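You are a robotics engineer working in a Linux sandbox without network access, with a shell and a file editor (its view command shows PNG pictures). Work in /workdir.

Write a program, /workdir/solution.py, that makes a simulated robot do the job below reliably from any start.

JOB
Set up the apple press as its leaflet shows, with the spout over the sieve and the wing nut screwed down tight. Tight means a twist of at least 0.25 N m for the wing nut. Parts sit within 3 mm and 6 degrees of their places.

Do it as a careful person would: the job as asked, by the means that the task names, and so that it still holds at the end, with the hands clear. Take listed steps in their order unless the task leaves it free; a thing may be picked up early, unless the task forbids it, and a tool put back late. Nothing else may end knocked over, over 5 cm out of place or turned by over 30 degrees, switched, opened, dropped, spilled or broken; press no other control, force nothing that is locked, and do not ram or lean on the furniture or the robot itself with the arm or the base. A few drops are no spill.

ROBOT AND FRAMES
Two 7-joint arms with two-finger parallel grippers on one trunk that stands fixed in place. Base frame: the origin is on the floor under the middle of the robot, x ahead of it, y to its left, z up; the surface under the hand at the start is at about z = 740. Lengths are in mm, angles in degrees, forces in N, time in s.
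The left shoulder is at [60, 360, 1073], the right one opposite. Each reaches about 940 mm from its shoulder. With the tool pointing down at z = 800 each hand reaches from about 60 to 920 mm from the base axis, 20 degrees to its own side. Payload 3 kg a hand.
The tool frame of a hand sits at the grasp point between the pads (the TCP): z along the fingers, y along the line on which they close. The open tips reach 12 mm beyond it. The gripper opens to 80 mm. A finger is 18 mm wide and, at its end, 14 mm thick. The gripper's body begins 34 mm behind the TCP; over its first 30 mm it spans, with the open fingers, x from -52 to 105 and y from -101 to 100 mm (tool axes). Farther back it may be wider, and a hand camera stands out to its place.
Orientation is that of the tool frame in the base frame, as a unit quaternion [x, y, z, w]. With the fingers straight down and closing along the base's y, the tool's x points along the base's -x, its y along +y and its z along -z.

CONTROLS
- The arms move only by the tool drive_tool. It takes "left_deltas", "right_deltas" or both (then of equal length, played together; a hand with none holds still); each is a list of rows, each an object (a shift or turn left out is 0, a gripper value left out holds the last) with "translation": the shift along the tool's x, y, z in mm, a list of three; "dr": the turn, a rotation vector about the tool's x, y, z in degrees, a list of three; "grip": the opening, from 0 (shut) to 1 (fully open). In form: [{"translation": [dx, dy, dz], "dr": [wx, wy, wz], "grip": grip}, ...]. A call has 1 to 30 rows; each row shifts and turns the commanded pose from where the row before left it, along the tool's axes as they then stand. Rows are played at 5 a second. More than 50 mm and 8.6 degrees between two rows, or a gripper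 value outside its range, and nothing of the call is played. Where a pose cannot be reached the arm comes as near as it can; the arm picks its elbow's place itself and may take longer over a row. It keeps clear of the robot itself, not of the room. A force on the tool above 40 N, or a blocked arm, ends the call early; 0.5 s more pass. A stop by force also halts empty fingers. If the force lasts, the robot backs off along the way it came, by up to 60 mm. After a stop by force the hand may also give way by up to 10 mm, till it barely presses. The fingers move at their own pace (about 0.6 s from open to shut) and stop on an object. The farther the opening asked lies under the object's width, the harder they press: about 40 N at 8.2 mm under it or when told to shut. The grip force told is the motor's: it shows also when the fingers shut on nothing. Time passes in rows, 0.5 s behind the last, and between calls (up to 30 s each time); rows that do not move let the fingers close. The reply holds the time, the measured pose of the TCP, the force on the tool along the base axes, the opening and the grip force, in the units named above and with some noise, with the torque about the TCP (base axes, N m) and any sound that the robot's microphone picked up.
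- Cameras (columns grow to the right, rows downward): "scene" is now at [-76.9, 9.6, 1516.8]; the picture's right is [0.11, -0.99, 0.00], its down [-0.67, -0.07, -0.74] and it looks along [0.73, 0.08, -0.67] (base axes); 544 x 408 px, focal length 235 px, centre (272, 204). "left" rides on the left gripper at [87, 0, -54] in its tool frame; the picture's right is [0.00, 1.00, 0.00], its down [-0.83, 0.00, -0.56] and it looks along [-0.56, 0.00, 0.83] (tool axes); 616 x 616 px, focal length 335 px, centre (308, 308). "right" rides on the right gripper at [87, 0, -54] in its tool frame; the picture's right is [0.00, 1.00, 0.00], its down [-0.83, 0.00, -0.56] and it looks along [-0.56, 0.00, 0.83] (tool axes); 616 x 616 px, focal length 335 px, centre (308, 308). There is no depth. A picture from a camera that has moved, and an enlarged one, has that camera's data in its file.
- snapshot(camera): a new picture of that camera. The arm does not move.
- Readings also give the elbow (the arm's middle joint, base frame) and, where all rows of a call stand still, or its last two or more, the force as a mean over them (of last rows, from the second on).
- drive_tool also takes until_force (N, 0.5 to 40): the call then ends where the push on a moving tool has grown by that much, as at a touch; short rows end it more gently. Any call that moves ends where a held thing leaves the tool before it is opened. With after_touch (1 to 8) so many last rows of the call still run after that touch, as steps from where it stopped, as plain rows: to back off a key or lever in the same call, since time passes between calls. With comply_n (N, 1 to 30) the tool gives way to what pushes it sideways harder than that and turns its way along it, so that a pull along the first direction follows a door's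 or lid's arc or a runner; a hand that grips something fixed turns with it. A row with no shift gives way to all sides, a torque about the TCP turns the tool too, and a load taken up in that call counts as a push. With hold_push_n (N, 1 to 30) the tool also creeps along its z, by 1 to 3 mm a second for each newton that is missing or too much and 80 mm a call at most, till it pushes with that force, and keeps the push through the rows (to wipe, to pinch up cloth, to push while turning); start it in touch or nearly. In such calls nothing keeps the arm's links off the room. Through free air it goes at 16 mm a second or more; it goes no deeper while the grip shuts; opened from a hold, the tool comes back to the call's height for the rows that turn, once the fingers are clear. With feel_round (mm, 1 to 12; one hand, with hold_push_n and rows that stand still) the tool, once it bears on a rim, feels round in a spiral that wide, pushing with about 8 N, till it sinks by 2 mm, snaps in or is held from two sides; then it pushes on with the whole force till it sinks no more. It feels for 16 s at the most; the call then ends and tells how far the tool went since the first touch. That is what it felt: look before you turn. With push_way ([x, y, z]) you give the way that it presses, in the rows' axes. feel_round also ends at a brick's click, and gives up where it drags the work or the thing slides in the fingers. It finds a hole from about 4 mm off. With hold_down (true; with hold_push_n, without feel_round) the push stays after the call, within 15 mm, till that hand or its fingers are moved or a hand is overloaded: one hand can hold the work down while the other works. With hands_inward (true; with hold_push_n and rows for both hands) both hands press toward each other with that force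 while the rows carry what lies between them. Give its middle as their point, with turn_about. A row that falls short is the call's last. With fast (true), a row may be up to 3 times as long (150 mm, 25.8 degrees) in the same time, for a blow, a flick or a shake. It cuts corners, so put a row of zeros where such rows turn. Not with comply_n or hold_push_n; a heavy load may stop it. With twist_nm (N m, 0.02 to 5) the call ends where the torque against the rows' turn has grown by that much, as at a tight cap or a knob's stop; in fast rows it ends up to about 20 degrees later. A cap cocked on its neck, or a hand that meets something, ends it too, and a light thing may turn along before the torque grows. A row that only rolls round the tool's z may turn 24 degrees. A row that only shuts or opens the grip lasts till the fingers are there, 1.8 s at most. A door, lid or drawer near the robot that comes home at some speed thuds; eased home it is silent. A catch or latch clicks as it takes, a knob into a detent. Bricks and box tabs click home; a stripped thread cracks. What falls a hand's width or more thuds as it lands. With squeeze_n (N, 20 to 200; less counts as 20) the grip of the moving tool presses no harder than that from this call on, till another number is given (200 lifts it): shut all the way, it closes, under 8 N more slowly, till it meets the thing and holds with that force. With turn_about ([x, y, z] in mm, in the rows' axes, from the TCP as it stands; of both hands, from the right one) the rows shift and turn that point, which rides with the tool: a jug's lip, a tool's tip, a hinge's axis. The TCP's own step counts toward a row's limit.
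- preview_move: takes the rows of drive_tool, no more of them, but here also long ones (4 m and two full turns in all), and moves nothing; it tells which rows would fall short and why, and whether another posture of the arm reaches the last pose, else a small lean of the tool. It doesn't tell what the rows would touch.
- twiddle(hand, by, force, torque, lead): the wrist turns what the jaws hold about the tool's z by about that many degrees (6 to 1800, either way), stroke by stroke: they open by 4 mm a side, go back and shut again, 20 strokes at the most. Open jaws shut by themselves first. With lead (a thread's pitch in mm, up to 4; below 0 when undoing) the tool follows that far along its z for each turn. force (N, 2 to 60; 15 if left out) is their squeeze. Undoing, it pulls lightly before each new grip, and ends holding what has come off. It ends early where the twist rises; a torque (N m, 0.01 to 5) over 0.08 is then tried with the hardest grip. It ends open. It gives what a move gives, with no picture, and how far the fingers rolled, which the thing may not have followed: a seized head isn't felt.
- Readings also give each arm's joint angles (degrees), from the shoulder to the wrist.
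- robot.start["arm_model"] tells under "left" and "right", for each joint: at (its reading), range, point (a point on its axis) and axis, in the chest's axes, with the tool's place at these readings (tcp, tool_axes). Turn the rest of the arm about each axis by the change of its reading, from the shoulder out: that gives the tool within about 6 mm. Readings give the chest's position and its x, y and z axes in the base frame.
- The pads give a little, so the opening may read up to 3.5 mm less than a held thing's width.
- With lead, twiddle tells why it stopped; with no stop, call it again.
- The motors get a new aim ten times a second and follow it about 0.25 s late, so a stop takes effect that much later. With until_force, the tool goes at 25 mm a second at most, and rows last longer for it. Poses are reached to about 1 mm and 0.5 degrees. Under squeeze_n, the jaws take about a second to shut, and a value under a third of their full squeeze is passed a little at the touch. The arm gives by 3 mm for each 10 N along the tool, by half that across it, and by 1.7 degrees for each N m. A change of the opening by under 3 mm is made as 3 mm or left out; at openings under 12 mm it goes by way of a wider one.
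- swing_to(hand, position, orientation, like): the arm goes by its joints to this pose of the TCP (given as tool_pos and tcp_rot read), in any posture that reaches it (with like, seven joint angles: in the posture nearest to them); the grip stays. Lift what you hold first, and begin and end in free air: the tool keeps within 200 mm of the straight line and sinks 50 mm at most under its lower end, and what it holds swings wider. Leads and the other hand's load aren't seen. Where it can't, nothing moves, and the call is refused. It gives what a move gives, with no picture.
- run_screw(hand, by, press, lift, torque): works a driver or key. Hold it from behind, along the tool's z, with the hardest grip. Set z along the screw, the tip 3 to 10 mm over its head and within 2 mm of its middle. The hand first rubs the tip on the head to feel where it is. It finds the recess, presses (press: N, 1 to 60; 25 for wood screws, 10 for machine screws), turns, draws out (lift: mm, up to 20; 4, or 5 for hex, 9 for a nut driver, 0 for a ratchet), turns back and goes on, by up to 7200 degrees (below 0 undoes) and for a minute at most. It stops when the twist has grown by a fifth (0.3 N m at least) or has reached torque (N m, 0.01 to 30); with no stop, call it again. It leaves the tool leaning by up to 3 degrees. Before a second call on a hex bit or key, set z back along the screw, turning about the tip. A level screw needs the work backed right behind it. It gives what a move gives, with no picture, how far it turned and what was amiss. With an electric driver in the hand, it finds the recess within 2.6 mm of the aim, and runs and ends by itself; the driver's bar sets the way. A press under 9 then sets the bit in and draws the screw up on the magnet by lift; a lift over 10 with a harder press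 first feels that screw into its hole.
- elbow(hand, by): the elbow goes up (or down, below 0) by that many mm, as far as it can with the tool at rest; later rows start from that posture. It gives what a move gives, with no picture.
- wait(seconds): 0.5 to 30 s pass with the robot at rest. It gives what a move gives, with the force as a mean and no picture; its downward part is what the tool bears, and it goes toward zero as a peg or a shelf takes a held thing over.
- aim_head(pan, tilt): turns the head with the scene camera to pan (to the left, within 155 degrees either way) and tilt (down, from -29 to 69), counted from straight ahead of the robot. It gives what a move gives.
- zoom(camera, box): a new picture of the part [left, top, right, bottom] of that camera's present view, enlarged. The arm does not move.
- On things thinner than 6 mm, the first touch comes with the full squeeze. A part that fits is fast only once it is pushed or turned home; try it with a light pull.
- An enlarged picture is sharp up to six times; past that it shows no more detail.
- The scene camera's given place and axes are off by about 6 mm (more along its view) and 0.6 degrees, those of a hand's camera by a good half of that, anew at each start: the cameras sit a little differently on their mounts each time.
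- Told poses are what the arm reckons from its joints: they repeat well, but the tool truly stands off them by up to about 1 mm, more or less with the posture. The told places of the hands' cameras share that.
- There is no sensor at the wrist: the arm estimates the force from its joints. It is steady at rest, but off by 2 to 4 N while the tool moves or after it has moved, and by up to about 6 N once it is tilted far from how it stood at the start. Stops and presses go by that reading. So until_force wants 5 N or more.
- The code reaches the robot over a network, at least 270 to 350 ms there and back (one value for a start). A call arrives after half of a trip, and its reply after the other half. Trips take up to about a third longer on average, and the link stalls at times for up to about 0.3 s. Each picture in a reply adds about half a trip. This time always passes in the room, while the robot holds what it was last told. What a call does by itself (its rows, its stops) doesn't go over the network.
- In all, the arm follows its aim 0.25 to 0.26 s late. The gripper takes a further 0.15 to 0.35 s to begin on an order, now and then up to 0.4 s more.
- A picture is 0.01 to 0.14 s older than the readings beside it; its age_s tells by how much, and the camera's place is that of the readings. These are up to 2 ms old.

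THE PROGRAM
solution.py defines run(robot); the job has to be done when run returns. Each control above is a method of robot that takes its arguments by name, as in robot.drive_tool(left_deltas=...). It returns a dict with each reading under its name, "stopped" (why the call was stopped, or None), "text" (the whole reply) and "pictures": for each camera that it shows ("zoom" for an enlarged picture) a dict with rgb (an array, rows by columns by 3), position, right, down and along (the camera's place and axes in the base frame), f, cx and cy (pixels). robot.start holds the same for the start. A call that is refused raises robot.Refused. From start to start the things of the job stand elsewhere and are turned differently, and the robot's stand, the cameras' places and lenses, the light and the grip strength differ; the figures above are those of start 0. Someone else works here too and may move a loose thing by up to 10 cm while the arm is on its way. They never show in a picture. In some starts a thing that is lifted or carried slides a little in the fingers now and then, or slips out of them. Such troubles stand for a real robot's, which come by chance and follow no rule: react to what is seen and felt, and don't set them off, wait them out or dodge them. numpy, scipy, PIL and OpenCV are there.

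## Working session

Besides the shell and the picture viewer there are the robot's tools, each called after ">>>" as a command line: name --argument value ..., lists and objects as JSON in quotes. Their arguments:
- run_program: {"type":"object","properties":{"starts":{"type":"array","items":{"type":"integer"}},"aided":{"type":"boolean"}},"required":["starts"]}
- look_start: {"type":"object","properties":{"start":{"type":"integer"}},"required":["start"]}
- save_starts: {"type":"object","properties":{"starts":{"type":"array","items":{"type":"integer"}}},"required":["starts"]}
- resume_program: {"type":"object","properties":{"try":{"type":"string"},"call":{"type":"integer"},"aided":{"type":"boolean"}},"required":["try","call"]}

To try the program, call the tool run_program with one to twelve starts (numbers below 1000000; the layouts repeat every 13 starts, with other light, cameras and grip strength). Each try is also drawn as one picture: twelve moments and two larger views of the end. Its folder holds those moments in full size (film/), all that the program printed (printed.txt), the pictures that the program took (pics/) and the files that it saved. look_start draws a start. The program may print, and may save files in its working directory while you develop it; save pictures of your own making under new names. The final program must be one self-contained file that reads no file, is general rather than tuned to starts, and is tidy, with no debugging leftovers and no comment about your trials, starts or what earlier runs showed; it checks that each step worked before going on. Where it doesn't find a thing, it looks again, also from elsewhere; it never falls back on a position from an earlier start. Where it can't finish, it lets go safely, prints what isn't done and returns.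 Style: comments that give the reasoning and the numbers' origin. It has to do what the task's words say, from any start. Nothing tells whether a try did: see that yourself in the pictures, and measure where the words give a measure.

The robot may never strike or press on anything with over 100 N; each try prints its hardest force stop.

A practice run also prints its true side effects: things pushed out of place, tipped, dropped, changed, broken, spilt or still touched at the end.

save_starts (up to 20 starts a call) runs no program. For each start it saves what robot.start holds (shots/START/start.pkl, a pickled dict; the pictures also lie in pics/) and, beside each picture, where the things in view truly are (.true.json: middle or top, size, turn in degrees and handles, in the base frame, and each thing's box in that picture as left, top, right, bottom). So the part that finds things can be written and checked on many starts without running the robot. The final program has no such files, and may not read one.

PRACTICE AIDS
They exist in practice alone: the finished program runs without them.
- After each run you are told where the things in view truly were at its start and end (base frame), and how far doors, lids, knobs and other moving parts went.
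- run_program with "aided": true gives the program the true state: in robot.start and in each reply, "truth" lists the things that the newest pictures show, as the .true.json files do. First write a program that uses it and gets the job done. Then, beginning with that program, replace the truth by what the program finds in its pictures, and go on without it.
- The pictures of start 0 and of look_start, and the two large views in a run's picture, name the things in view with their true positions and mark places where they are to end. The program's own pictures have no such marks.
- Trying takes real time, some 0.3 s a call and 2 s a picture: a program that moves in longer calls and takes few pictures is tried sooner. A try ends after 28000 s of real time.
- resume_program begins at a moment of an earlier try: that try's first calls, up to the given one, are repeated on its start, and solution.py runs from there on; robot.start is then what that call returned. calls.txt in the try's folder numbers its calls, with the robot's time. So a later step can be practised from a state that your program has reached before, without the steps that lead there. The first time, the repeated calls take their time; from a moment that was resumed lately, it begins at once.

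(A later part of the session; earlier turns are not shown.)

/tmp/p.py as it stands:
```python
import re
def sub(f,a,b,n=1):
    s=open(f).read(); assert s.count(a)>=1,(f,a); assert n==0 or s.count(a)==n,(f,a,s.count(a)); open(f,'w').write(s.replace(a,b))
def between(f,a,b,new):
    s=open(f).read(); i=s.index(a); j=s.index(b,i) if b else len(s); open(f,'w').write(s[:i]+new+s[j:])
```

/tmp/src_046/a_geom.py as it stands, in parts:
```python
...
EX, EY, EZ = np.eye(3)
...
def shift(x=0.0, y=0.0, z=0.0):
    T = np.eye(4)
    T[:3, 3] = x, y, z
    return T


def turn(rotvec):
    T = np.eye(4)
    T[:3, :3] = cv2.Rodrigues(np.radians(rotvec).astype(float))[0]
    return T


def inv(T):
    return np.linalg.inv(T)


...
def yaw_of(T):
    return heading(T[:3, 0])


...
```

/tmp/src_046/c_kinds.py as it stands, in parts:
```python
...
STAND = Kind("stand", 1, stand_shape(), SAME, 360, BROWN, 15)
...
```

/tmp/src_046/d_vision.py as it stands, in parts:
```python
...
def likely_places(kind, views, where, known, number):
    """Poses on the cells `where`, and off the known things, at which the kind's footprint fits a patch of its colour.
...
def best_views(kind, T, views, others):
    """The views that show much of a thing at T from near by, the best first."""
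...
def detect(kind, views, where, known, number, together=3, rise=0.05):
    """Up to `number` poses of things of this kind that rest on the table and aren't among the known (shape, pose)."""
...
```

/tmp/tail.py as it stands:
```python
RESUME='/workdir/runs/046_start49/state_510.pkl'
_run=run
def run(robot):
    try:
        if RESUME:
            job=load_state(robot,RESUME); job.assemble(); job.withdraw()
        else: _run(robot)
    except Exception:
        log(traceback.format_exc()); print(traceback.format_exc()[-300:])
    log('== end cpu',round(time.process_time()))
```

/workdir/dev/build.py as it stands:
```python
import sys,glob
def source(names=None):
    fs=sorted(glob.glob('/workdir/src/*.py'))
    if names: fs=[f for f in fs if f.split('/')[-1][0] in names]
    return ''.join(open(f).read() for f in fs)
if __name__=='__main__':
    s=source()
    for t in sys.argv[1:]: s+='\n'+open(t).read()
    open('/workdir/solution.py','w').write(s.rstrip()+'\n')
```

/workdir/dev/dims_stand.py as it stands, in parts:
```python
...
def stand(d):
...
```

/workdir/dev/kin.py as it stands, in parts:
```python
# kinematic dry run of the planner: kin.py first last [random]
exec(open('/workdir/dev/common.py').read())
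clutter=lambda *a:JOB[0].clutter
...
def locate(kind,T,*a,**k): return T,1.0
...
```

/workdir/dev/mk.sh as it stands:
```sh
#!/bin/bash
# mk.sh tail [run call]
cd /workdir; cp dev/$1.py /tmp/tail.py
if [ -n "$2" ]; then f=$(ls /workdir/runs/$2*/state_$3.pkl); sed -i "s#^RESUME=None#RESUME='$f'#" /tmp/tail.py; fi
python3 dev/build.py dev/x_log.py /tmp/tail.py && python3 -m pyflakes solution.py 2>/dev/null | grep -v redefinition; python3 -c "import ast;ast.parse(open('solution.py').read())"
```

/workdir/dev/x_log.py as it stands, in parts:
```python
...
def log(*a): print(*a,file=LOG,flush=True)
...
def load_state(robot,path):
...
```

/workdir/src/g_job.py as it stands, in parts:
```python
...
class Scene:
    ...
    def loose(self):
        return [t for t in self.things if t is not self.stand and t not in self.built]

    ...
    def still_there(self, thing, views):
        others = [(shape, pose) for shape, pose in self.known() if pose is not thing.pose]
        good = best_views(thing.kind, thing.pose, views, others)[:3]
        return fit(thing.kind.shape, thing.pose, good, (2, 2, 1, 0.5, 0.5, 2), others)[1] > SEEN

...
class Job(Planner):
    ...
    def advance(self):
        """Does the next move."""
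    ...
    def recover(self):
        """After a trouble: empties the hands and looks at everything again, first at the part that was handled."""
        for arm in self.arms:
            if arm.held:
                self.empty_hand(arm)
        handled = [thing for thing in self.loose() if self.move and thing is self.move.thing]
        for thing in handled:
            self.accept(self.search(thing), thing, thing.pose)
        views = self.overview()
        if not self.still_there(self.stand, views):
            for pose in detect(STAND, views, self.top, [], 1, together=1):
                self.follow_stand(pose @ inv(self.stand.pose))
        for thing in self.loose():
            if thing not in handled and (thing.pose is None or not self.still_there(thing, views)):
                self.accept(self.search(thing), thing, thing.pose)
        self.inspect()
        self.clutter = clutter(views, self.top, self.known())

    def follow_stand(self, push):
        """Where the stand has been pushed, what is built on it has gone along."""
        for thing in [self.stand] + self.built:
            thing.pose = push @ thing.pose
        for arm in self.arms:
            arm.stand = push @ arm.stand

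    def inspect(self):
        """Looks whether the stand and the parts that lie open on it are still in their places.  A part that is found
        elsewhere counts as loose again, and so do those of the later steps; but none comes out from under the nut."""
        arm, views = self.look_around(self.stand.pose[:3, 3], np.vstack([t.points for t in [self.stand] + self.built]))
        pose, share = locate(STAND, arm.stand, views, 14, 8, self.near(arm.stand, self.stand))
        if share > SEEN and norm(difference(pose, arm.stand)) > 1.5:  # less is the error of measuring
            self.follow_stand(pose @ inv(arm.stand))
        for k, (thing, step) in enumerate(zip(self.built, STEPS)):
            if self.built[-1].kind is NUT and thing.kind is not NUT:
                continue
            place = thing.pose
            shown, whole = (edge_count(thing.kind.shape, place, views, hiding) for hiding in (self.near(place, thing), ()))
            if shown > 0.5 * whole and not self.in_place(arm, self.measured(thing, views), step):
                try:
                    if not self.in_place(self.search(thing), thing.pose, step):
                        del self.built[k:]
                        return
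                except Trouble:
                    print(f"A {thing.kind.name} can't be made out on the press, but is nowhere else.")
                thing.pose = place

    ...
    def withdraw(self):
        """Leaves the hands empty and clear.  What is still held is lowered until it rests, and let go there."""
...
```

```bash
cd /workdir; cat dev/x_one.py; cat > dev/x_t.py <<'EOF'
RESUME=None
def run(robot):
    try:
        job=load_state(robot,RESUME); job.move=None
        S=job.stand.pose; log('before',[ (a.stand[:3,3],yaw_of(a.stand)) for a in job.arms])
        job.follow_stand(shift(40,-35)@S@turn(9*EZ)@inv(S))
        t=job.loose()[1]; log('was',t.kind.name,t.middle); t.pose=shift(-50,50)@t.pose
        job.recover(); log('after',[ (a.stand[:3,3],yaw_of(a.stand)) for a in job.arms],len(job.built),t.middle)
        job.advance(); job.withdraw()
    except Exception:
        log(traceback.format_exc()); print(traceback.format_exc()[-300:])
    log('== end cpu',round(time.process_time()))
EOF
bash dev/mk.sh x_t 046_start49 386
```

```text
RESUME=None
class Done(Exception): pass
_acc=Job.accept
def accept(self,*a):
    r=_acc(self,*a)
    if r: raise Done()
    return r
Job.accept=accept
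def run(robot):
    try:
        job=load_state(robot,RESUME); job.assemble(); job.withdraw()
    except Done: log('== done one')
    except Exception:
        log(traceback.format_exc()); print(traceback.format_exc()[-300:])
    log('== end cpu',round(time.process_time()))
```

>>> resume_program --try "046_start49" --call 386 --aided true

```text
start 49: the program ran to its end; ended at 1217 s after 84 calls; force stops 0; side effects: none; picture: runs/048_start49/film.png
truly, at the start (base frame, mm): press stand middle [577.0, 53.0, 873.0], turned -86.0 degrees; juice beaker middle [505.0, 498.0, 765.0], turned 88.0 degrees; juice sieve middle [542.0, 291.0, 753.0], turned -93.0 degrees; drip pan middle [785.0, 258.0, 751.0], turned -94.0 degrees; slatted cage middle [791.0, -159.0, 780.0], turned 42.0 degrees; apple pulp bag middle [619.0, 197.0, 776.0], turned -177.0 degrees; half-moon board middle [671.0, -472.0, 756.0], turned -176.0 degrees; apple pulp bag middle [754.0, 432.0, 776.0], turned 110.0 degrees; half-moon board middle [775.0, -357.0, 756.0], turned 101.0 degrees; pressing block middle [493.0, -146.0, 750.0], turned -85.0 degrees; pressing block middle [454.0, -254.0, 750.0], turned -81.0 degrees; pressing block middle [587.0, -175.0, 750.0], turned 134.0 degrees; pressing block middle [609.0, -285.0, 750.0], turned 115.0 degrees; pressure plate middle [511.0, -379.0, 750.0], turned 161.0 degrees; wing nut middle [583.0, 456.0, 755.0], turned 90.0 degrees
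truly, at the end (base frame, mm): press stand middle [577.0, 53.0, 873.0], turned -86.0 degrees; juice beaker middle [504.0, 47.0, 783.0], turned -43.0 degrees; juice sieve middle [504.0, 47.0, 803.0], turned -74.0 degrees; drip pan middle [595.0, 54.0, 831.0], turned -86.0 degrees; slatted cage middle [607.0, 54.0, 863.0], turned 40.0 degrees; apple pulp bag middle [633.0, 59.0, 859.0], turned -86.0 degrees; half-moon board middle [671.0, -472.0, 756.0], turned -176.0 degrees; apple pulp bag middle [581.0, 53.0, 859.0], turned 94.0 degrees; half-moon board middle [579.0, 52.0, 911.0], turned 94.0 degrees; pressing block middle [493.0, -146.0, 750.0], turned -85.0 degrees; pressing block middle [454.0, -254.0, 750.0], turned -81.0 degrees; pressing block middle [587.0, -175.0, 750.0], turned 134.0 degrees; pressing block middle [609.0, -285.0, 750.0], turned 115.0 degrees; pressure plate middle [511.0, -379.0, 750.0], turned 161.0 degrees; wing nut middle [583.0, 456.0, 755.0], turned 90.0 degrees; press leaflet middle [1007.0, -12.0, 873.0], turned -91.0 degrees
ion.py", line 1831, in close_on
    arm.drive([self.approach(move)], until_force=TOUCH)
               ~~~~~~~~~~~~~^^^^^^
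  File "solution.py", line 1822, in approach
    raise Trouble(f"a {thing.kind.name} was not where it had been")
<run_path>.Trouble: a half-moon board was not where it had been
```

```bash
cd /workdir; python3 dev/lg.py 048 0 9999 1 | cut -c1-220; python3 dev/lg.py 047 0 9999 1 | grep -v "fit nut" | cut -c1-200 | tail -22
```

```text
# 048_start49
before [(array([606.86,54.53,740.29]),4.129075301671647),(array([606.72,54.41,740.16]),4.122582507301425)]
0 !! follow_stand [ 40. -35. 0. 0. 0. 9.]
was block [ 493.17 -146.53 750.05]
0 == recover
406 !! not there stand [617.64 12.71 873.29]
 406 fit stand share=0.33 d=[ 0.08 -0.99 -0. -0. 0. -0.06] at=[605.94 56.53 740. ] yaw=5.3 tilt=0.0
 406 fit stand share=0.22 d=[-0.74 0.57 0. -0. 0. -0.49] at=[528.47 49.23 740. ] yaw=-178.7 tilt=0.0
 406 fit stand share=0.19 d=[-0.06 0.08 0. -0. 0. 0.19] at=[626.15 50.21 740. ] yaw=11.6 tilt=0.0
406 !! not there block [443.17 -96.53 750.05]
406 == search block
414 !! find_at block (array([ 493.12,-146.72,750.05]),0)
427 !! confirm block (array([ 493.06,-146.62,750.1 ]),0,array([ 0.,-0.,1.])) truth ([493.0,-146.0,750.0],0)
427 == inspect
442 !! verdict sieve not seen
442 == search sieve
452 !! fallen sieve 0 (array([503.19,46.79,803.28]),4) 0.6 4s
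452 !! find_at sieve (array([503.19,46.79,803.28]),4)
468 !! confirm sieve (array([503.71,47.13,804.25]),0,array([-0.01,-0. ,1. ])) truth ([504.0,47.0,803.0],0)
468 !! verdict sieve False [-30.3 59.4 0.8] -0.2 0.4
468 !! clutter 9820 332
after [(array([646.86,19.53,740.29]),13.129075301671648),(array([646.74,19.39,740.16]),13.122582507301425)] 1 [ 493.06 -146.62 750.1 ]
468 == take half-moon board left g4 cost=0.6 from [646.74 19.39 895.36] yaw 103 to [656. 314.97 740. ] yaw 180 cpu=20
 470 fit board share=0.22 d=[-0.16 -0.75 0. -0. 0. -0.76] at=[650.72 26.01 895.36] yaw=105.4 tilt=0.0
470 TROUBLE take a half-moon board was not where it had been
Traceback (most recent call last):
 File "solution.py",line 2351,in run
 job.advance(); job.withdraw()
 ~~~~~~~~~~~^^
 File "solution.py",line 2267,in g
 try: return f(self,*a,**k)
 ~^^^^^^^^^^^^^
 File "solution.py",line 2042,in advance
 self.take(move)
 ~~~~~~~~~^^^^^^
 File "solution.py",line 2267,in g
 try: return f(self,*a,**k)
 ~^^^^^^^^^^^^^
 File "solution.py",line 1847,in take
 self.close_on(move)
 ~~~~~~~~~~~~~^^^^^^
 File "solution.py",line 1831,in close_on
 arm.drive([self.approach(move)],until_force=TOUCH)
 ~~~~~~~~~~~~~^^^^^^
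 File "solution.py",line 1822,in approach
 raise Trouble(f"a {thing.kind.name} was not where it had been")
<run_path>.Trouble: a half-moon board was not where it had been

470 == end cpu 21
# 047_start49
0 == screw
 nut height 9.8
 nut height 8.4
 nut height 7.3
 nut height 7.1
 nut height 6.2
 nut height 5.6
 nut height 4.2
 nut height 3.2
 nut height 3.2
 nut height 1.3
 nut height 0.7
 nut height 0.3
 nut height -0.5
 586 t=1492 l n=29 {'twist_nm': 0.42} p=[606.8,54.4,1018.3] F=[0.9,0.3,-1.3] o=41.8 STOP17 the torque grew by th 
 nut height -0.6
 599 t=1510 l n=18 {'twist_nm': 0.42} p=[606.6,55.2,1018.6] F=[0.9,-0.8,-2.1] o=41.8 STOP8 the torque grew by th 
 nut height -0.1
609 == end cpu 6
```

```bash
cd /workdir/src; cat > /tmp/e2.py <<'EOF'
import sys; sys.path.insert(0,'/workdir/dev')
from p import *
G='g_job.py'
sub(G,'''        if not self.still_there(self.stand, views):
            for pose in detect(STAND, views, self.top, [], 1, together=1):
                self.follow_stand(pose @ inv(self.stand.pose))
''','''        if not self.still_there(self.stand, views):
            self.find_stand(views)
''')
sub(G,'''    def inspect(self):
''','''    def find_stand(self, views):
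        """What is built on the stand hides much of it, so each guess is judged with that in place."""
        last = self.stand.pose
        for guess in likely_places(STAND, views, self.top, [], 3):
            pose = locate(STAND, guess, best_views(STAND, guess, views, ())[:1] or views, 18, 180)[0]
            self.follow_stand(pose @ inv(self.stand.pose))
            if self.still_there(self.stand, views):
                return
        self.follow_stand(last @ inv(self.stand.pose))

    def inspect(self):
''')
EOF
python3 /tmp/e2.py; cd /workdir; bash dev/mk.sh x_t 046_start49 386
```

```text
(no output)
```

>>> resume_program --try "046_start49" --call 386 --aided true

```text
start 49: the program ran to its end; ended at 1196 s after 77 calls; force stops 0; side effects: none; picture: runs/049_start49/film.png
truly, at the start (base frame, mm): press stand middle [577.0, 53.0, 873.0], turned -86.0 degrees; juice beaker middle [505.0, 498.0, 765.0], turned 88.0 degrees; juice sieve middle [542.0, 291.0, 753.0], turned -93.0 degrees; drip pan middle [785.0, 258.0, 751.0], turned -94.0 degrees; slatted cage middle [791.0, -159.0, 780.0], turned 42.0 degrees; apple pulp bag middle [619.0, 197.0, 776.0], turned -177.0 degrees; half-moon board middle [671.0, -472.0, 756.0], turned -176.0 degrees; apple pulp bag middle [754.0, 432.0, 776.0], turned 110.0 degrees; half-moon board middle [775.0, -357.0, 756.0], turned 101.0 degrees; pressing block middle [493.0, -146.0, 750.0], turned -85.0 degrees; pressing block middle [454.0, -254.0, 750.0], turned -81.0 degrees; pressing block middle [587.0, -175.0, 750.0], turned 134.0 degrees; pressing block middle [609.0, -285.0, 750.0], turned 115.0 degrees; pressure plate middle [511.0, -379.0, 750.0], turned 161.0 degrees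; wing nut middle [583.0, 456.0, 755.0], turned 90.0 degrees
truly, at the end (base frame, mm): press stand middle [577.0, 53.0, 873.0], turned -86.0 degrees; juice beaker middle [504.0, 47.0, 783.0], turned -43.0 degrees; juice sieve middle [504.0, 47.0, 803.0], turned -74.0 degrees; drip pan middle [595.0, 54.0, 831.0], turned -86.0 degrees; slatted cage middle [607.0, 54.0, 863.0], turned 40.0 degrees; apple pulp bag middle [633.0, 59.0, 859.0], turned -86.0 degrees; half-moon board middle [635.0, 56.0, 911.0], turned -85.0 degrees; apple pulp bag middle [581.0, 53.0, 859.0], turned 94.0 degrees; half-moon board middle [579.0, 52.0, 911.0], turned 94.0 degrees; pressing block middle [493.0, -146.0, 750.0], turned -85.0 degrees; pressing block middle [454.0, -254.0, 750.0], turned -81.0 degrees; pressing block middle [587.0, -175.0, 750.0], turned 134.0 degrees; pressing block middle [609.0, -285.0, 750.0], turned 115.0 degrees; pressure plate middle [511.0, -379.0, 750.0], turned 161.0 degrees; wing nut middle [583.0, 456.0, 755.0], turned 90.0 degrees
```

```bash
cd /workdir; python3 dev/lg.py 049 0 9999 1 | cut -c1-220
```

```text
# 049_start49
before [(array([606.86,54.53,740.29]),4.129075301671647),(array([606.72,54.41,740.16]),4.122582507301425)]
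0 !! follow_stand [ 40. -35. 0. 0. 0. 9.]
was block [ 493.17 -146.53 750.05]
0 == recover
406 !! not there stand [617.64 12.71 873.29]
 406 fit stand share=0.36 d=[ 0.72 -1.27 0. -0. -0. -0.35] at=[606.58 56.26 740. ] yaw=5.0 tilt=0.0
406 !! follow_stand [-40.27 36.73 -0.28 -0. -0. -8.08]
406 !! not there block [443.17 -96.53 750.05]
406 == search block
414 !! find_at block (array([ 492.93,-146.55,750.01]),0)
427 !! confirm block (array([ 493.11,-146.69,750.04]),0,array([-0.,-0.,1.])) truth ([493.0,-146.0,750.0],0)
427 == inspect
441 !! follow_stand [ 0.45 -2.06 -0. -0. -0. -0.93]
 verdict sieve True [-0.4 0.1 0.9] 0.0 0.2
 verdict drip pan True [-0. -0.6 -0.7] 0.1 0.5
 verdict cage True [ 0.3 -1.1 0.1] 0.1 0.2
 verdict pulp bag True [-1.7 -1.4 0.1] 0.1 0.8
 verdict half-moon board True [-0.6 0.4 0.1] -0.6 0.8
441 !! clutter 9459 0
after [(array([607.03,54.2 ,740. ]),4.1217894474317),(array([606.89,54.08,739.88]),4.115296653073352)] 7 [ 493.11 -146.69 750.04]
441 == take half-moon board right g3 cost=1.4 from [ 669.74 -445.2 740.07] yaw -177 to [606.89 54.09 895.08] yaw -86 cpu=11
 445 fit board share=0.97 d=[-0.06 0.23 0.01 -0. -0. 0.25] at=[ 669.68 -444.97 740.08] yaw=-176.3 tilt=0.0
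 449 fit board share=0.94 d=[-0.31 -0.55 0.19 0.34 -0.07 0.43] at=[ 669.66 -445.35 739.68] yaw=-176.6 tilt=0.6
450 == put [606.89 54.09 895.08] -85.9
 453 fit board share=0.95 d=[ 0.01 -0.04 0.1 0.02 -0.08 -0.04] at=[ 611.44 53.82 1036.44] yaw=-85.9 tilt=0.3
 455 fit board share=0.93 d=[-0.33 0.08 0.09 -0.04 -0.32 0.06] at=[607.76 54.21 914.8 ] yaw=-86.0 tilt=0.2
 460 fit board share=0.88 d=[ 0.02 -0.6 0. -0. 0. 0.45] at=[606.91 53.49 895.08] yaw=-85.4 tilt=0.0
 460 fit board share=0.91 d=[ 0.04 -0.68 0.31 -0.44 -0.06 0.51] at=[606.93 53.42 895.39] yaw=-85.4 tilt=0.4
 460 fit board share=0.92 d=[ 0.02 -0.08 0.31 -0.46 -0.07 0.05] at=[606.94 53.41 895.39] yaw=-85.4 tilt=0.5
 verdict half-moon board True [ 0.3 -0. 0.3] 0.5 0.4
463 == end cpu 12
```

```bash
cd /workdir; cat dev/endcheck.py; cat runs/047_start49/printed.txt; bash dev/mk.sh x_run; rm -rf /tmp/src_050; cp -r src /tmp/src_050; df -h /workdir | tail -1
```

```text
# end state from the last truth seen in a run (aided), relative to the stand
import sys,re
/dev/vda        252G  6.9G   75G   9% /
```

>>> run_program --starts '[60,61,62,63,64,65,66,67,68,69]' --aided true

```text
start 60: the program ran to its end; ended at 1346 s after 537 calls; force stops 0; side effects: none; picture: runs/050_start60/film.png
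truly, at the start (base frame, mm): press stand middle [619.0, 42.0, 873.0], turned -91.0 degrees; juice beaker middle [621.0, 210.0, 765.0], turned -100.0 degrees; juice sieve middle [530.0, 240.0, 753.0], turned 0.0 degrees; drip pan middle [837.0, 258.0, 751.0], turned 78.0 degrees; slatted cage middle [850.0, -63.0, 780.0], turned -73.0 degrees; apple pulp bag middle [674.0, 330.0, 776.0], turned -108.0 degrees; half-moon board middle [687.0, -252.0, 756.0], turned -94.0 degrees; apple pulp bag middle [871.0, 443.0, 776.0], turned 109.0 degrees; half-moon board middle [877.0, -290.0, 756.0], turned 126.0 degrees; pressing block middle [571.0, -106.0, 750.0], turned -90.0 degrees; pressing block middle [593.0, -480.0, 750.0], turned 63.0 degrees; pressing block middle [590.0, -366.0, 750.0], turned 81.0 degrees; pressing block middle [547.0, -223.0, 750.0], turned 78.0 degrees; pressure plate middle [733.0, -458.0, 750.0], turned -62.0 degrees; wing nut middle [581.0, 504.0, 755.0], turned -2.0 degrees
truly, at the end (base frame, mm): press stand middle [619.0, 42.0, 873.0], turned -91.0 degrees; juice beaker middle [546.0, 43.0, 783.0], turned -90.0 degrees; juice sieve middle [547.0, 44.0, 803.0], turned -32.0 degrees; drip pan middle [637.0, 41.0, 831.0], turned -91.0 degrees; slatted cage middle [649.0, 41.0, 863.0], turned -20.0 degrees; apple pulp bag middle [621.0, 43.0, 859.0], turned 89.0 degrees; half-moon board middle [622.0, 41.0, 911.0], turned 89.0 degrees; apple pulp bag middle [676.0, 40.0, 859.0], turned -90.0 degrees; half-moon board middle [676.0, 40.0, 911.0], turned -91.0 degrees; pressing block middle [672.0, 39.0, 957.0], turned -92.0 degrees; pressing block middle [649.0, 17.0, 937.0], turned 178.0 degrees; pressing block middle [627.0, 41.0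, 957.0], turned 88.0 degrees; pressing block middle [651.0, 64.0, 937.0], turned 178.0 degrees; pressure plate middle [649.0, 40.0, 977.0], turned -34.0 degrees; wing nut middle [649.0, 41.0, 1007.0], turned -76.0 degrees
Looking again: a drip pan has slid too far in the fingers.
Looking again: the fingers did not close on a half-moon board as they should.
The press is set up and the nut is tight.

start 61: the program ran to its end; ended at 1268 s after 523 calls; force stops 0; side effects: none; picture: runs/050_start61/film.png
truly, at the start (base frame, mm): press stand middle [594.0, 63.0, 873.0], turned -96.0 degrees; juice beaker middle [555.0, 370.0, 765.0], turned -180.0 degrees; juice sieve middle [481.0, 217.0, 753.0], turned 142.0 degrees; drip pan middle [694.0, 269.0, 751.0], turned -91.0 degrees; slatted cage middle [755.0, -123.0, 780.0], turned 84.0 degrees; apple pulp bag middle [638.0, 501.0, 776.0], turned 148.0 degrees; half-moon board middle [639.0, -340.0, 756.0], turned -87.0 degrees; apple pulp bag middle [769.0, 431.0, 776.0], turned 112.0 degrees; half-moon board middle [842.0, -261.0, 756.0], turned 34.0 degrees; pressing block middle [613.0, -239.0, 750.0], turned 153.0 degrees; pressing block middle [720.0, -459.0, 750.0], turned -155.0 degrees; pressing block middle [635.0, -110.0, 750.0], turned -84.0 degrees; pressing block middle [527.0, -148.0, 750.0], turned 156.0 degrees; pressure plate middle [553.0, -343.0, 750.0], turned -93.0 degrees; wing nut middle [530.0, 495.0, 755.0], turned -84.0 degrees
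truly, at the end (base frame, mm): press stand middle [594.0, 63.0, 873.0], turned -96.0 degrees; juice beaker middle [522.0, 71.0, 783.0], turned 174.0 degrees; juice sieve middle [522.0, 70.0, 803.0], turned 107.0 degrees; drip pan middle [612.0, 61.0, 831.0], turned -96.0 degrees; slatted cage middle [625.0, 59.0, 863.0], turned 102.0 degrees; apple pulp bag middle [597.0, 63.0, 859.0], turned 84.0 degrees; half-moon board middle [598.0, 62.0, 911.0], turned 84.0 degrees; apple pulp bag middle [651.0, 58.0, 859.0], turned -96.0 degrees; half-moon board middle [652.0, 57.0, 911.0], turned -96.0 degrees; pressing block middle [628.0, 83.0, 937.0], turned -6.0 degrees; pressing block middle [647.0, 56.0, 957.0], turned -97.0 degrees; pressing block middle [602.0, 61.0, 957.0], turned -97.0 degrees; pressing block middle [622.0, 36.0, 937.0], turned -7.0 degrees; pressure plate middle [625.0, 59.0, 977.0], turned -52.0 degrees; wing nut middle [624.0, 60.0, 1007.0], turned -107.0 degrees
Looking again: a drip pan slipped out of the fingers.
Looking again: a block slipped out of the fingers.
The press is set up and the nut is tight.

start 62: the program ran to its end; ended at 1433 s after 557 calls; force stops 0; side effects: none; picture: runs/050_start62/film.png
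truly, at the start (base frame, mm): press stand middle [577.0, 53.0, 873.0], turned -86.0 degrees; juice beaker middle [505.0, 498.0, 765.0], turned 88.0 degrees; juice sieve middle [542.0, 291.0, 753.0], turned -93.0 degrees; drip pan middle [785.0, 258.0, 751.0], turned -94.0 degrees; slatted cage middle [791.0, -158.0, 780.0], turned 42.0 degrees; apple pulp bag middle [619.0, 197.0, 776.0], turned -177.0 degrees; half-moon board middle [671.0, -472.0, 756.0], turned -176.0 degrees; apple pulp bag middle [754.0, 433.0, 776.0], turned 110.0 degrees; half-moon board middle [775.0, -357.0, 756.0], turned 101.0 degrees; pressing block middle [493.0, -146.0, 750.0], turned -85.0 degrees; pressing block middle [454.0, -254.0, 750.0], turned -81.0 degrees; pressing block middle [587.0, -174.0, 750.0], turned 134.0 degrees; pressing block middle [609.0, -285.0, 750.0], turned 115.0 degrees; pressure plate middle [511.0, -379.0, 750.0], turned 161.0 degrees; wing nut middle [583.0, 457.0, 755.0], turned 90.0 degrees; press leaflet middle [1007.0, -11.0, 873.0], turned -91.0 degrees
truly, at the end (base frame, mm): press stand middle [577.0, 53.0, 873.0], turned -86.0 degrees; juice beaker middle [504.0, 48.0, 783.0], turned -43.0 degrees; juice sieve middle [503.0, 49.0, 803.0], turned -68.0 degrees; drip pan middle [595.0, 54.0, 831.0], turned -87.0 degrees; slatted cage middle [607.0, 54.0, 863.0], turned 41.0 degrees; apple pulp bag middle [635.0, 52.0, 859.0], turned -94.0 degrees; half-moon board middle [634.0, 57.0, 911.0], turned -86.0 degrees; apple pulp bag middle [578.0, 53.0, 859.0], turned 89.0 degrees; half-moon board middle [580.0, 53.0, 911.0], turned 94.0 degrees; pressing block middle [605.0, 78.0, 937.0], turned 3.0 degrees; pressing block middle [629.0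, 57.0, 957.0], turned -87.0 degrees; pressing block middle [609.0, 33.0, 937.0], turned 4.0 degrees; pressing block middle [584.0, 54.0, 957.0], turned 92.0 degrees; pressure plate middle [607.0, 55.0, 977.0], turned -136.0 degrees; wing nut middle [607.0, 55.0, 1007.0], turned -87.0 degrees
Looking again: the fingers did not close on a sieve as they should.
Looking again: a drip pan slipped out of the fingers.
The press is set up and the nut is tight.

start 63: the program ran to its end; ended at 1006 s after 412 calls; force stops 0; side effects: none; picture: runs/050_start63/film.png
truly, at the start (base frame, mm): press stand middle [666.0, 89.0, 873.0], turned -90.0 degrees; juice beaker middle [525.0, 244.0, 765.0], turned 20.0 degrees; juice sieve middle [523.0, 375.0, 753.0], turned 129.0 degrees; drip pan middle [698.0, 300.0, 751.0], turned -82.0 degrees; slatted cage middle [706.0, -125.0, 780.0], turned -15.0 degrees; apple pulp bag middle [644.0, 474.0, 776.0], turned -91.0 degrees; half-moon board middle [647.0, -288.0, 756.0], turned -83.0 degrees; apple pulp bag middle [861.0, 468.0, 776.0], turned 163.0 degrees; half-moon board middle [730.0, -343.0, 756.0], turned 86.0 degrees; pressing block middle [513.0, -66.0, 750.0], turned -106.0 degrees; pressing block middle [503.0, -192.0, 750.0], turned -168.0 degrees; pressing block middle [460.0, -282.0, 750.0], turned 85.0 degrees; pressing block middle [578.0, -383.0, 750.0], turned -10.0 degrees; pressure plate middle [545.0, -278.0, 750.0], turned -151.0 degrees; wing nut middle [505.0, 486.0, 755.0], turned -101.0 degrees; press leaflet middle [984.0, 102.0, 873.0], turned -85.0 degrees
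truly, at the end (base frame, mm): press stand middle [666.0, 89.0, 873.0], turned -90.0 degrees; juice beaker middle [593.0, 90.0, 783.0], turned -10.0 degrees; juice sieve middle [594.0, 90.0, 803.0], turned 9.0 degrees; drip pan middle [683.0, 89.0, 831.0], turned -90.0 degrees; slatted cage middle [696.0, 89.0, 863.0], turned -144.0 degrees; apple pulp bag middle [668.0, 89.0, 859.0], turned 90.0 degrees; half-moon board middle [723.0, 88.0, 911.0], turned -90.0 degrees; half-moon board middle [668.0, 88.0, 911.0], turned 89.0 degrees; pressing block middle [696.0, 67.0, 937.0], turned 179.0 degrees; pressing block middle [673.0, 90.0, 957.0], turned -92.0 degrees; pressing block middle [719.0, 90.0, 957.0], turned 88.0 degrees; pressing block middle [697.0, 112.0, 937.0], turned 179.0 degrees; pressure plate middle [695.0, 90.0, 977.0], turned -138.0 degrees; wing nut middle [696.0, 89.0, 1007.0], turned -121.0 degrees
The press is set up and the nut is tight.

start 64: the program ran to its end; ended at 986 s after 389 calls; force stops 0; side effects: none; picture: runs/050_start64/film.png
truly, at the start (base frame, mm): press stand middle [641.0, -30.0, 873.0], turned 94.0 degrees; juice beaker middle [517.0, 218.0, 765.0], turned 31.0 degrees; juice sieve middle [756.0, 347.0, 753.0], turned -83.0 degrees; drip pan middle [798.0, 210.0, 751.0], turned 91.0 degrees; slatted cage middle [756.0, -214.0, 780.0], turned -4.0 degrees; apple pulp bag middle [632.0, 215.0, 776.0], turned 75.0 degrees; half-moon board middle [662.0, -442.0, 756.0], turned -162.0 degrees; apple pulp bag middle [817.0, 465.0, 776.0], turned -146.0 degrees; half-moon board middle [867.0, -362.0, 756.0], turned 79.0 degrees; pressing block middle [639.0, -236.0, 750.0], turned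 99.0 degrees; pressing block middle [468.0, -21.0, 750.0], turned 103.0 degrees; pressing block middle [517.0, -188.0, 750.0], turned 111.0 degrees; pressing block middle [580.0, -289.0, 750.0], turned -80.0 degrees; pressure plate middle [460.0, -478.0, 750.0], turned -121.0 degrees; wing nut middle [620.0, 411.0, 755.0], turned -160.0 degrees
truly, at the end (base frame, mm): press stand middle [640.0, -30.0, 873.0], turned 94.0 degrees; juice beaker middle [713.0, -24.0, 783.0], turned 110.0 degrees; juice sieve middle [714.0, -24.0, 803.0], turned 123.0 degrees; drip pan middle [622.0, -31.0, 831.0], turned 94.0 degrees; slatted cage middle [610.0, -31.0, 863.0], turned 41.0 degrees; apple pulp bag middle [585.0, -32.0, 859.0], turned 92.0 degrees; half-moon board middle [638.0, -30.0, 911.0], turned -86.0 degrees; apple pulp bag middle [638.0, -30.0, 859.0], turned -86.0 degrees; half-moon board middle [583.0, -34.0, 911.0], turned 95.0 degrees; pressing block middle [609.0, -9.0, 937.0], turned 4.0 degrees; pressing block middle [634.0, -30.0, 957.0], turned 95.0 degrees; pressing block middle [587.0, -34.0, 957.0], turned -85.0 degrees; pressing block middle [612.0, -55.0, 937.0], turned -175.0 degrees; pressure plate middle [611.0, -32.0, 977.0], turned -41.0 degrees; wing nut middle [611.0, -32.0, 1007.0], turned -93.0 degrees
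The press is set up and the nut is tight.

start 65: the program ran to its end; ended at 1199 s after 466 calls; force stops 0; side effects: none; picture: runs/050_start65/film.png
truly, at the start (base frame, mm): press stand middle [657.0, 27.0, 873.0], turned -89.0 degrees; juice beaker middle [592.0, 168.0, 765.0], turned -175.0 degrees; juice sieve middle [576.0, 280.0, 753.0], turned -87.0 degrees; drip pan middle [747.0, 256.0, 751.0], turned 79.0 degrees; slatted cage middle [761.0, -158.0, 780.0], turned -16.0 degrees; apple pulp bag middle [638.0, 513.0, 776.0], turned -144.0 degrees; half-moon board middle [703.0, -326.0, 756.0], turned -89.0 degrees; apple pulp bag middle [833.0, 457.0, 776.0], turned -78.0 degrees; half-moon board middle [902.0, -286.0, 756.0], turned 115.0 degrees; pressing block middle [506.0, -28.0, 750.0], turned 89.0 degrees; pressing block middle [853.0, -28.0, 750.0], turned -32.0 degrees; pressing block middle [581.0, -236.0, 750.0], turned -11.0 degrees; pressing block middle [921.0, -165.0, 750.0], turned 107.0 degrees; pressure plate middle [615.0, -357.0, 750.0], turned 101.0 degrees; wing nut middle [520.0, 455.0, 755.0], turned 87.0 degrees
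truly, at the end (base frame, mm): press stand middle [657.0, 27.0, 873.0], turned -89.0 degrees; juice beaker middle [584.0, 25.0, 783.0], turned 156.0 degrees; juice sieve middle [585.0, 25.0, 803.0], turned -71.0 degrees; drip pan middle [677.0, 27.0, 831.0], turned -89.0 degrees; slatted cage middle [688.0, 28.0, 863.0], turned -160.0 degrees; apple pulp bag middle [659.0, 27.0, 859.0], turned 91.0 degrees; half-moon board middle [661.0, 27.0, 911.0], turned 91.0 degrees; apple pulp bag middle [716.0, 27.0, 859.0], turned -88.0 degrees; half-moon board middle [716.0, 29.0, 911.0], turned -88.0 degrees; pressing block middle [687.0, 51.0, 937.0], turned 2.0 degrees; pressing block middle [713.0, 28.0, 957.0], turned 92.0 degrees; pressing block middle [689.0, 5.0, 937.0], turned 2.0 degrees; pressing block middle [666.0, 27.0, 957.0], turned 91.0 degrees; pressure plate middle [687.0, 27.0, 977.0], turned 132.0 degrees; wing nut middle [687.0, 27.0, 1007.0], turned 119.0 degrees
The press is set up and the nut is tight.

start 66: the program ran to its end; ended at 1465 s after 592 calls; force stops 0; side effects: none; picture: runs/050_start66/film.png
truly, at the start (base frame, mm): press stand middle [580.0, 90.0, 873.0], turned -96.0 degrees; juice beaker middle [794.0, 203.0, 765.0], turned -84.0 degrees; juice sieve middle [495.0, 487.0, 753.0], turned 29.0 degrees; drip pan middle [645.0, 325.0, 751.0], turned -91.0 degrees; slatted cage middle [839.0, -210.0, 780.0], turned -39.0 degrees; apple pulp bag middle [623.0, 566.0, 776.0], turned -42.0 degrees; half-moon board middle [593.0, -390.0, 756.0], turned -63.0 degrees; apple pulp bag middle [802.0, 571.0, 776.0], turned -120.0 degrees; half-moon board middle [797.0, 91.0, 756.0], turned -14.0 degrees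; pressing block middle [495.0, -322.0, 750.0], turned -95.0 degrees; pressing block middle [534.0, -108.0, 750.0], turned -27.0 degrees; pressing block middle [604.0, -188.0, 750.0], turned 92.0 degrees; pressing block middle [689.0, -95.0, 750.0], turned 50.0 degrees; pressure plate middle [485.0, -204.0, 750.0], turned 6.0 degrees; wing nut middle [475.0, 274.0, 755.0], turned -128.0 degrees
truly, at the end (base frame, mm): press stand middle [580.0, 90.0, 873.0], turned -96.0 degrees; juice beaker middle [508.0, 99.0, 783.0], turned -76.0 degrees; juice sieve middle [508.0, 99.0, 803.0], turned -112.0 degrees; drip pan middle [598.0, 88.0, 831.0], turned -96.0 degrees; slatted cage middle [611.0, 87.0, 863.0], turned -24.0 degrees; apple pulp bag middle [583.0, 90.0, 859.0], turned 83.0 degrees; half-moon board middle [584.0, 90.0, 911.0], turned 84.0 degrees; apple pulp bag middle [637.0, 85.0, 859.0], turned -95.0 degrees; half-moon board middle [638.0, 84.0, 911.0], turned -96.0 degrees; pressing block middle [588.0, 90.0, 957.0], turned -100.0 degrees; pressing block middle [614.0, 110.0, 937.0], turned 173.0 degrees; pressing block middle [633.0, 83.0, 957.0], turned 83.0 degrees; pressing block middle [608.0, 65.0, 937.0], turned 173.0 degrees; pressure plate middle [611.0, 88.0, 977.0], turned 43.0 degrees; wing nut middle [610.0, 87.0, 1007.0], turned 159.0 degrees
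Looking again: the left hand has no free way.
Looking again: a block slipped out of the fingers.
Looking again: a block slipped out of the fingers.
The press is set up and the nut is tight.

start 67: the program ran to its end; ended at 1300 s after 518 calls; force stops 0; side effects: none; picture: runs/050_start67/film.png
truly, at the start (base frame, mm): press stand middle [594.0, 8.0, 873.0], turned -92.0 degrees; juice beaker middle [496.0, 167.0, 765.0], turned -99.0 degrees; juice sieve middle [536.0, 293.0, 753.0], turned -80.0 degrees; drip pan middle [678.0, 229.0, 751.0], turned -91.0 degrees; slatted cage middle [747.0, -192.0, 780.0], turned -64.0 degrees; apple pulp bag middle [674.0, 384.0, 776.0], turned -72.0 degrees; half-moon board middle [746.0, -500.0, 756.0], turned 62.0 degrees; apple pulp bag middle [823.0, 362.0, 776.0], turned -76.0 degrees; half-moon board middle [681.0, -344.0, 756.0], turned -164.0 degrees; pressing block middle [552.0, -148.0, 750.0], turned 180.0 degrees; pressing block middle [510.0, -394.0, 750.0], turned -27.0 degrees; pressing block middle [522.0, -237.0, 750.0], turned 51.0 degrees; pressing block middle [553.0, -316.0, 750.0], turned 6.0 degrees; pressure plate middle [556.0, -523.0, 750.0], turned 84.0 degrees; wing nut middle [513.0, 447.0, 755.0], turned 115.0 degrees
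truly, at the end (base frame, mm): press stand middle [594.0, 8.0, 873.0], turned -92.0 degrees; juice beaker middle [521.0, 10.0, 783.0], turned -145.0 degrees; juice sieve middle [522.0, 10.0, 803.0], turned 174.0 degrees; drip pan middle [613.0, 8.0, 831.0], turned -92.0 degrees; slatted cage middle [623.0, 7.0, 863.0], turned -56.0 degrees; apple pulp bag middle [597.0, 8.0, 859.0], turned 88.0 degrees; half-moon board middle [597.0, 7.0, 911.0], turned 88.0 degrees; apple pulp bag middle [651.0, 7.0, 859.0], turned -91.0 degrees; half-moon board middle [651.0, 6.0, 911.0], turned -92.0 degrees; pressing block middle [600.0, 8.0, 957.0], turned -91.0 degrees; pressing block middle [624.0, -16.0, 937.0], turned 179.0 degrees; pressing block middle [647.0, 6.0, 957.0], turned 89.0 degrees; pressing block middle [625.0, 30.0, 937.0], turned 179.0 degrees; pressure plate middle [624.0, 7.0, 977.0], turned 123.0 degrees; wing nut middle [624.0, 7.0, 1007.0], turned 89.0 degrees
Looking again: a pressure plate slipped out of the fingers.
Looking again: a pressure plate slipped out of the fingers.
The press is set up and the nut is tight.

start 68: the program ran to its end; ended at 1310 s after 514 calls; force stops 0; side effects: none; picture: runs/050_start68/film.png
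truly, at the start (base frame, mm): press stand middle [625.0, 120.0, 873.0], turned 90.0 degrees; juice beaker middle [536.0, 307.0, 765.0], turned 79.0 degrees; juice sieve middle [540.0, 445.0, 753.0], turned -80.0 degrees; drip pan middle [698.0, 354.0, 751.0], turned -97.0 degrees; slatted cage middle [783.0, -52.0, 780.0], turned -93.0 degrees; apple pulp bag middle [736.0, 544.0, 776.0], turned -94.0 degrees; half-moon board middle [659.0, -282.0, 756.0], turned 3.0 degrees; apple pulp bag middle [923.0, 422.0, 776.0], turned -98.0 degrees; half-moon board middle [836.0, 156.0, 756.0], turned 29.0 degrees; pressing block middle [684.0, -194.0, 750.0], turned 54.0 degrees; pressing block middle [674.0, -86.0, 750.0], turned -113.0 degrees; pressing block middle [853.0, -183.0, 750.0], turned -44.0 degrees; pressing block middle [758.0, -363.0, 750.0], turned 8.0 degrees; pressure plate middle [577.0, -182.0, 750.0], turned -132.0 degrees; wing nut middle [646.0, 560.0, 755.0], turned 150.0 degrees
truly, at the end (base frame, mm): press stand middle [625.0, 120.0, 873.0], turned 90.0 degrees; juice beaker middle [698.0, 120.0, 783.0], turned 109.0 degrees; juice sieve middle [698.0, 120.0, 803.0], turned -64.0 degrees; drip pan middle [606.0, 120.0, 831.0], turned 90.0 degrees; slatted cage middle [596.0, 119.0, 863.0], turned -36.0 degrees; apple pulp bag middle [622.0, 120.0, 859.0], turned -88.0 degrees; half-moon board middle [623.0, 119.0, 911.0], turned -89.0 degrees; apple pulp bag middle [568.0, 120.0, 859.0], turned 91.0 degrees; half-moon board middle [568.0, 119.0, 911.0], turned 90.0 degrees; pressing block middle [619.0, 119.0, 957.0], turned -90.0 degrees; pressing block middle [596.0, 143.0, 937.0], turned 0.0 degrees; pressing block middle [573.0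, 119.0, 957.0], turned 91.0 degrees; pressure plate middle [595.0, 119.0, 977.0], turned -104.0 degrees; wing nut middle [595.0, 120.0, 1007.0], turned 112.0 degrees
Looking again: the fingers met something on their way to a drip pan.
The press is set up and the nut is tight.

start 69: the program ran to its end; ended at 1212 s after 477 calls; force stops 0; side effects: none; picture: runs/050_start69/film.png
truly, at the start (base frame, mm): press stand middle [655.0, 90.0, 873.0], turned -90.0 degrees; juice beaker middle [564.0, 260.0, 765.0], turned 38.0 degrees; juice sieve middle [564.0, 358.0, 753.0], turned 175.0 degrees; drip pan middle [723.0, 329.0, 751.0], turned -94.0 degrees; slatted cage middle [742.0, -99.0, 780.0], turned -96.0 degrees; apple pulp bag middle [682.0, 553.0, 776.0], turned -127.0 degrees; half-moon board middle [703.0, -240.0, 756.0], turned 134.0 degrees; apple pulp bag middle [896.0, 482.0, 776.0], turned -177.0 degrees; half-moon board middle [828.0, -296.0, 756.0], turned -77.0 degrees; pressing block middle [577.0, -49.0, 750.0], turned -8.0 degrees; pressing block middle [815.0, 38.0, 750.0], turned -83.0 degrees; pressing block middle [565.0, -158.0, 750.0], turned -51.0 degrees; pressing block middle [555.0, -341.0, 750.0], turned 125.0 degrees; pressure plate middle [706.0, -352.0, 750.0], turned -90.0 degrees; wing nut middle [563.0, 514.0, 755.0], turned -130.0 degrees; press leaflet middle [998.0, 53.0, 873.0], turned -81.0 degrees
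truly, at the end (base frame, mm): press stand middle [655.0, 90.0, 873.0], turned -90.0 degrees; juice beaker middle [582.0, 90.0, 783.0], turned 54.0 degrees; juice sieve middle [581.0, 90.0, 803.0], turned 176.0 degrees; drip pan middle [674.0, 90.0, 831.0], turned -90.0 degrees; slatted cage middle [685.0, 90.0, 863.0], turned -72.0 degrees; apple pulp bag middle [657.0, 91.0, 859.0], turned 90.0 degrees; half-moon board middle [658.0, 89.0, 911.0], turned 90.0 degrees; half-moon board middle [713.0, 88.0, 911.0], turned -91.0 degrees; pressing block middle [709.0, 89.0, 957.0], turned 89.0 degrees; pressing block middle [662.0, 89.0, 957.0], turned -90.0 degrees; pressing block middle [685.0, 65.0, 937.0], turned 179.0 degrees; pressing block middle [686.0, 112.0, 937.0], turned -1.0 degrees; pressure plate middle [685.0, 89.0, 977.0], turned -46.0 degrees; wing nut middle [685.0, 90.0, 1007.0], turned -106.0 degrees
Looking again: the fingers did not close on a block as they should.
The press is set up and the nut is tight.
```

```bash
cd /workdir; ls runs/050_start62 | grep -v "state_\|conf_\|find_"; python3 dev/lg.py 050_start62 200 420 1 | cut -c1-200 | sed -n 1,200p | grep -n -i -A40 "take pulp" | cut -d- -f2- | head -110
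```

```text
calls.txt
film
film.png
fits
log.txt
pics
printed.txt
solution.py
29:247 == take pulp bag left g20 cost=0.8 from [779.15 441.59 740. ] yaw 110 to [606.29 54.95 848.48] yaw 94 cpu=71
 250 fit bag share=0.97 d=[ 0.38 -0.3 0.01 -0. 0. -0.39] at=[779.53 441.29 740. ] yaw=110.1 tilt=0.0
 254 fit bag share=0.97 d=[ 0. 0.01 -0.12 -0.11 -0.01 0.01] at=[779.67 440.83 740.12] yaw=109.9 tilt=0.1
255 == put [606.29 54.95 823.48] 94.1
 258 fit bag share=0.96 d=[-0.01 0.03 -0.06 -0.01 -0.04 0.02] at=[ 601.99 54.18 1034.93] yaw=94.0 tilt=0.2
 260 fit bag share=0.95 d=[-0.01 0. -0.05 -0.01 -0.04 0.01] at=[604.97 54.84 909.36] yaw=94.0 tilt=0.4
 265 fit bag share=0.90 d=[-0.47 0.06 0. 0. -0. 0.24] at=[605.82 52.15 823.48] yaw=94.4 tilt=0.0
 265 fit bag share=0.91 d=[ 0.16 -1.89 0.2 0.71 -0.51 0.26] at=[606.45 53.06 823.69] yaw=94.4 tilt=0.9
 265 fit bag share=0.89 d=[ 0.59 0.2 0.13 0.17 -0.48 0. ] at=[606.41 52.35 823.62] yaw=94.4 tilt=0.5
 verdict pulp bag True [-2.4 0.3 -0.1] 0.3 0.9
265 == true_up
 280 fit cage share=0.67 d=[ 0.5 -0.14 0.01 -0. 0. -0.12] at=[606.95 53.91 823.41] yaw=-14.2 tilt=0.2
 284 fit cage share=0.91 d=[-1.95 1.16 -1.03 0.91 -0.09 -1.71] at=[607.59 51.73 822.94] yaw=-12.4 tilt=0.4
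288 == true_up
177 to [606.29 54.95 848.48] yaw -86 cpu=77
 306 fit bag share=0.97 d=[ 0.19 -0.09 0.01 -0. 0. 0.07] at=[618.5 223.67 740.02] yaw=-176.9 tilt=0.0
 310 fit bag share=0.50 d=[ 0.37 -0.56 0.14 0.39 -0.07 -1.08] at=[618.27 223.06 740.28] yaw=-176.1 tilt=0.5
 310 fit bag share=0.55 d=[-2.59 -0.71 0.04 0.49 -1.78 -0.4 ] at=[619.4 222.98 732.96] yaw=-176.5 tilt=1.7
311 == put [606.29 54.95 823.48] -85.9
 313 fit bag share=0.42 d=[-0.05 0.05 -0.07 -0.02 0.01 0.02] at=[ 611.32 54.51 1035.89] yaw=-86.1 tilt=0.3
 313 fit bag share=0.69 d=[ 3.36 0.88 0.8 -0.27 2.85 0.15] at=[ 609.97 63.15 1031.82] yaw=-86.3 tilt=6.4
 315 fit bag share=0.75 d=[-0.58 0.04 -0.34 -0.01 -0.37 0.01] at=[606.65 55.42 908.47] yaw=-85.9 tilt=0.4
 315 fit bag share=0.78 d=[2.03 0.18 0.14 0.01 1.22 0. ] at=[606.37 57.3 908.77] yaw=-85.8 tilt=1.8
 317 t=842 l n=2 u p=[630.8,86.2,955.3] F=[2.5,-2.2,-2.7] o=44.4 STOP2 the force on the tool 
 321 fit bag share=0.86 d=[ 0.48 -0. 0. 0. 0. -0.27] at=[606.77 53.87 823.48] yaw=-94.5 tilt=0.0
 321 fit bag share=0.81 d=[-0.18 -0.76 0.01 0.33 0.5 3.14] at=[606.11 54.19 823.5 ] yaw=-82.7 tilt=0.6
 321 fit bag share=0.87 d=[-0.31 0.2 0.03 0.17 0.25 -0. ] at=[606.47 54.07 823.51] yaw=-94.5 tilt=0.3
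 verdict pulp bag True [ 5. -0. -0.1] -8.7 0.3
321 == take half-moon board right g39 cost=0.6 from [ 802.07 -352.44 740. ] yaw 101 to [606.38 54.93 895.18] yaw 94 cpu=79
 324 fit board share=0.96 d=[ 0.06 0.58 0. -0. 0. 0.04] at=[ 802.13 -351.86 740. ] yaw=100.7 tilt=0.0
 328 fit board share=0.95 d=[-0.26 0.22 0.3 -0.43 -0.12 -0.22] at=[ 801.99 -351.75 739.57] yaw=100.6 tilt=0.6
329 == put [606.38 54.93 895.18] 94.1
 332 fit board share=0.95 d=[-0.14 0. 0.11 -0.03 -0.15 0. ] at=[ 602.4 55.89 1034.05] yaw=94.1 tilt=0.2
 334 fit board share=0.96 d=[ 0.01 -0.02 0.06 -0.02 -0. 0.03] at=[606.37 54.34 915.69] yaw=93.6 tilt=0.3
 339 fit board share=0.89 d=[ 0.09 -0.41 -0.01 0. -0. -0.26] at=[606.47 54.53 895.17] yaw=93.8 tilt=0.0
 339 fit board share=0.92 d=[ 0.23 -0.28 -0.58 0.38 -0.37 -0.3 ] at=[606.6 54.65 894.6 ] yaw=93.8 tilt=0.5
 339 fit board share=0.92 d=[ 0.13 0.12 -0.57 0.38 -0.36 -0.04] at=[606.6 54.65 894.6 ] yaw=93.8 tilt=0.5
 verdict half-moon board True [-0.3 -0.1 -0.8] -0.3 0.5
339 == take half-moon board right g3 cost=1.3 from [ 669.24 -444.7 739.96] yaw -176 to [606.38 54.93 895.18] yaw -86 cpu=81
 341 fit board share=0.96 d=[ 0.7 0.03 0. -0. 0. -0.03] at=[ 669.94 -444.67 739.97] yaw=-176.4 tilt=0.0
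 345 fit board share=0.94 d=[-0.09 -0.26 0.3 0.53 -0.04 0.12] at=[ 669.99 -444.65 739.48] yaw=-176.5 tilt=0.6
346 == put [606.38 54.93 895.18] -85.9
 349 fit board share=0.94 d=[-0.1 0. 0.15 0.01 -0.18 0. ] at=[ 612.96 54.92 1036.21] yaw=-86.0 tilt=0.4
 351 fit board share=0.94 d=[ 0.09 0.02 -0.01 -0. 0.06 -0.01] at=[606.09 54.43 915.7 ] yaw=-86.0 tilt=0.2
 356 fit board share=0.90 d=[ 0.2 0.51 -0. -0. 0. -0.5 ] at=[606.58 55.44 895.17] yaw=-86.4 tilt=0.0
 356 fit board share=0.91 d=[ 0.21 0.47 -0.15 -0.38 -0.03 -0.46] at=[606.58 55.4 895.03] yaw=-86.4 tilt=0.4
 356 fit board share=0.90 d=[ 0.02 -0.05 -0.12 -0.45 -0.05 0.04] at=[606.6 55.39 895.05] yaw=-86.4 tilt=0.5
 verdict half-moon board True [-0.3 0.2 -0.1] -0.5 0.4
356 == take block left g11 cost=0.6 from [ 493.04 -146.07 740.01] yaw 95 to [604.64 77.89 927.38] yaw -176 cpu=84
 359 fit block share=0.91 d=[ 0.28 0.88 0.01 -0. -0. -0.23] at=[ 493.32 -146.69 740.03] yaw=95.0 tilt=0.0
 363 fit block share=0.94 d=[ 0.06 0.18 -0.05 -0.02 0.1 -0.06] at=[ 493.33 -146.96 740.21] yaw=94.9 tilt=0.0
364 == put [604.64 77.89 927.38] -175.9
 366 fit block share=0.94 d=[ 0.08 0.01 -0.02 -0. 0.18 0.01] at=[ 603.49 75.93 1036.39] yaw=-176.2 tilt=0.1
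 368 fit block share=0.92 d=[ 0.13 -0.02 -0.08 0. 0.27 -0. ] at=[605.05 79.17 935.83] yaw=-176.2 tilt=0.4
 373 fit block share=0.85 d=[ 0.19 -0.41 0. -0. 0. -0.12] at=[604.82 77.48 927.39] yaw=-176.0 tilt=0.0
```

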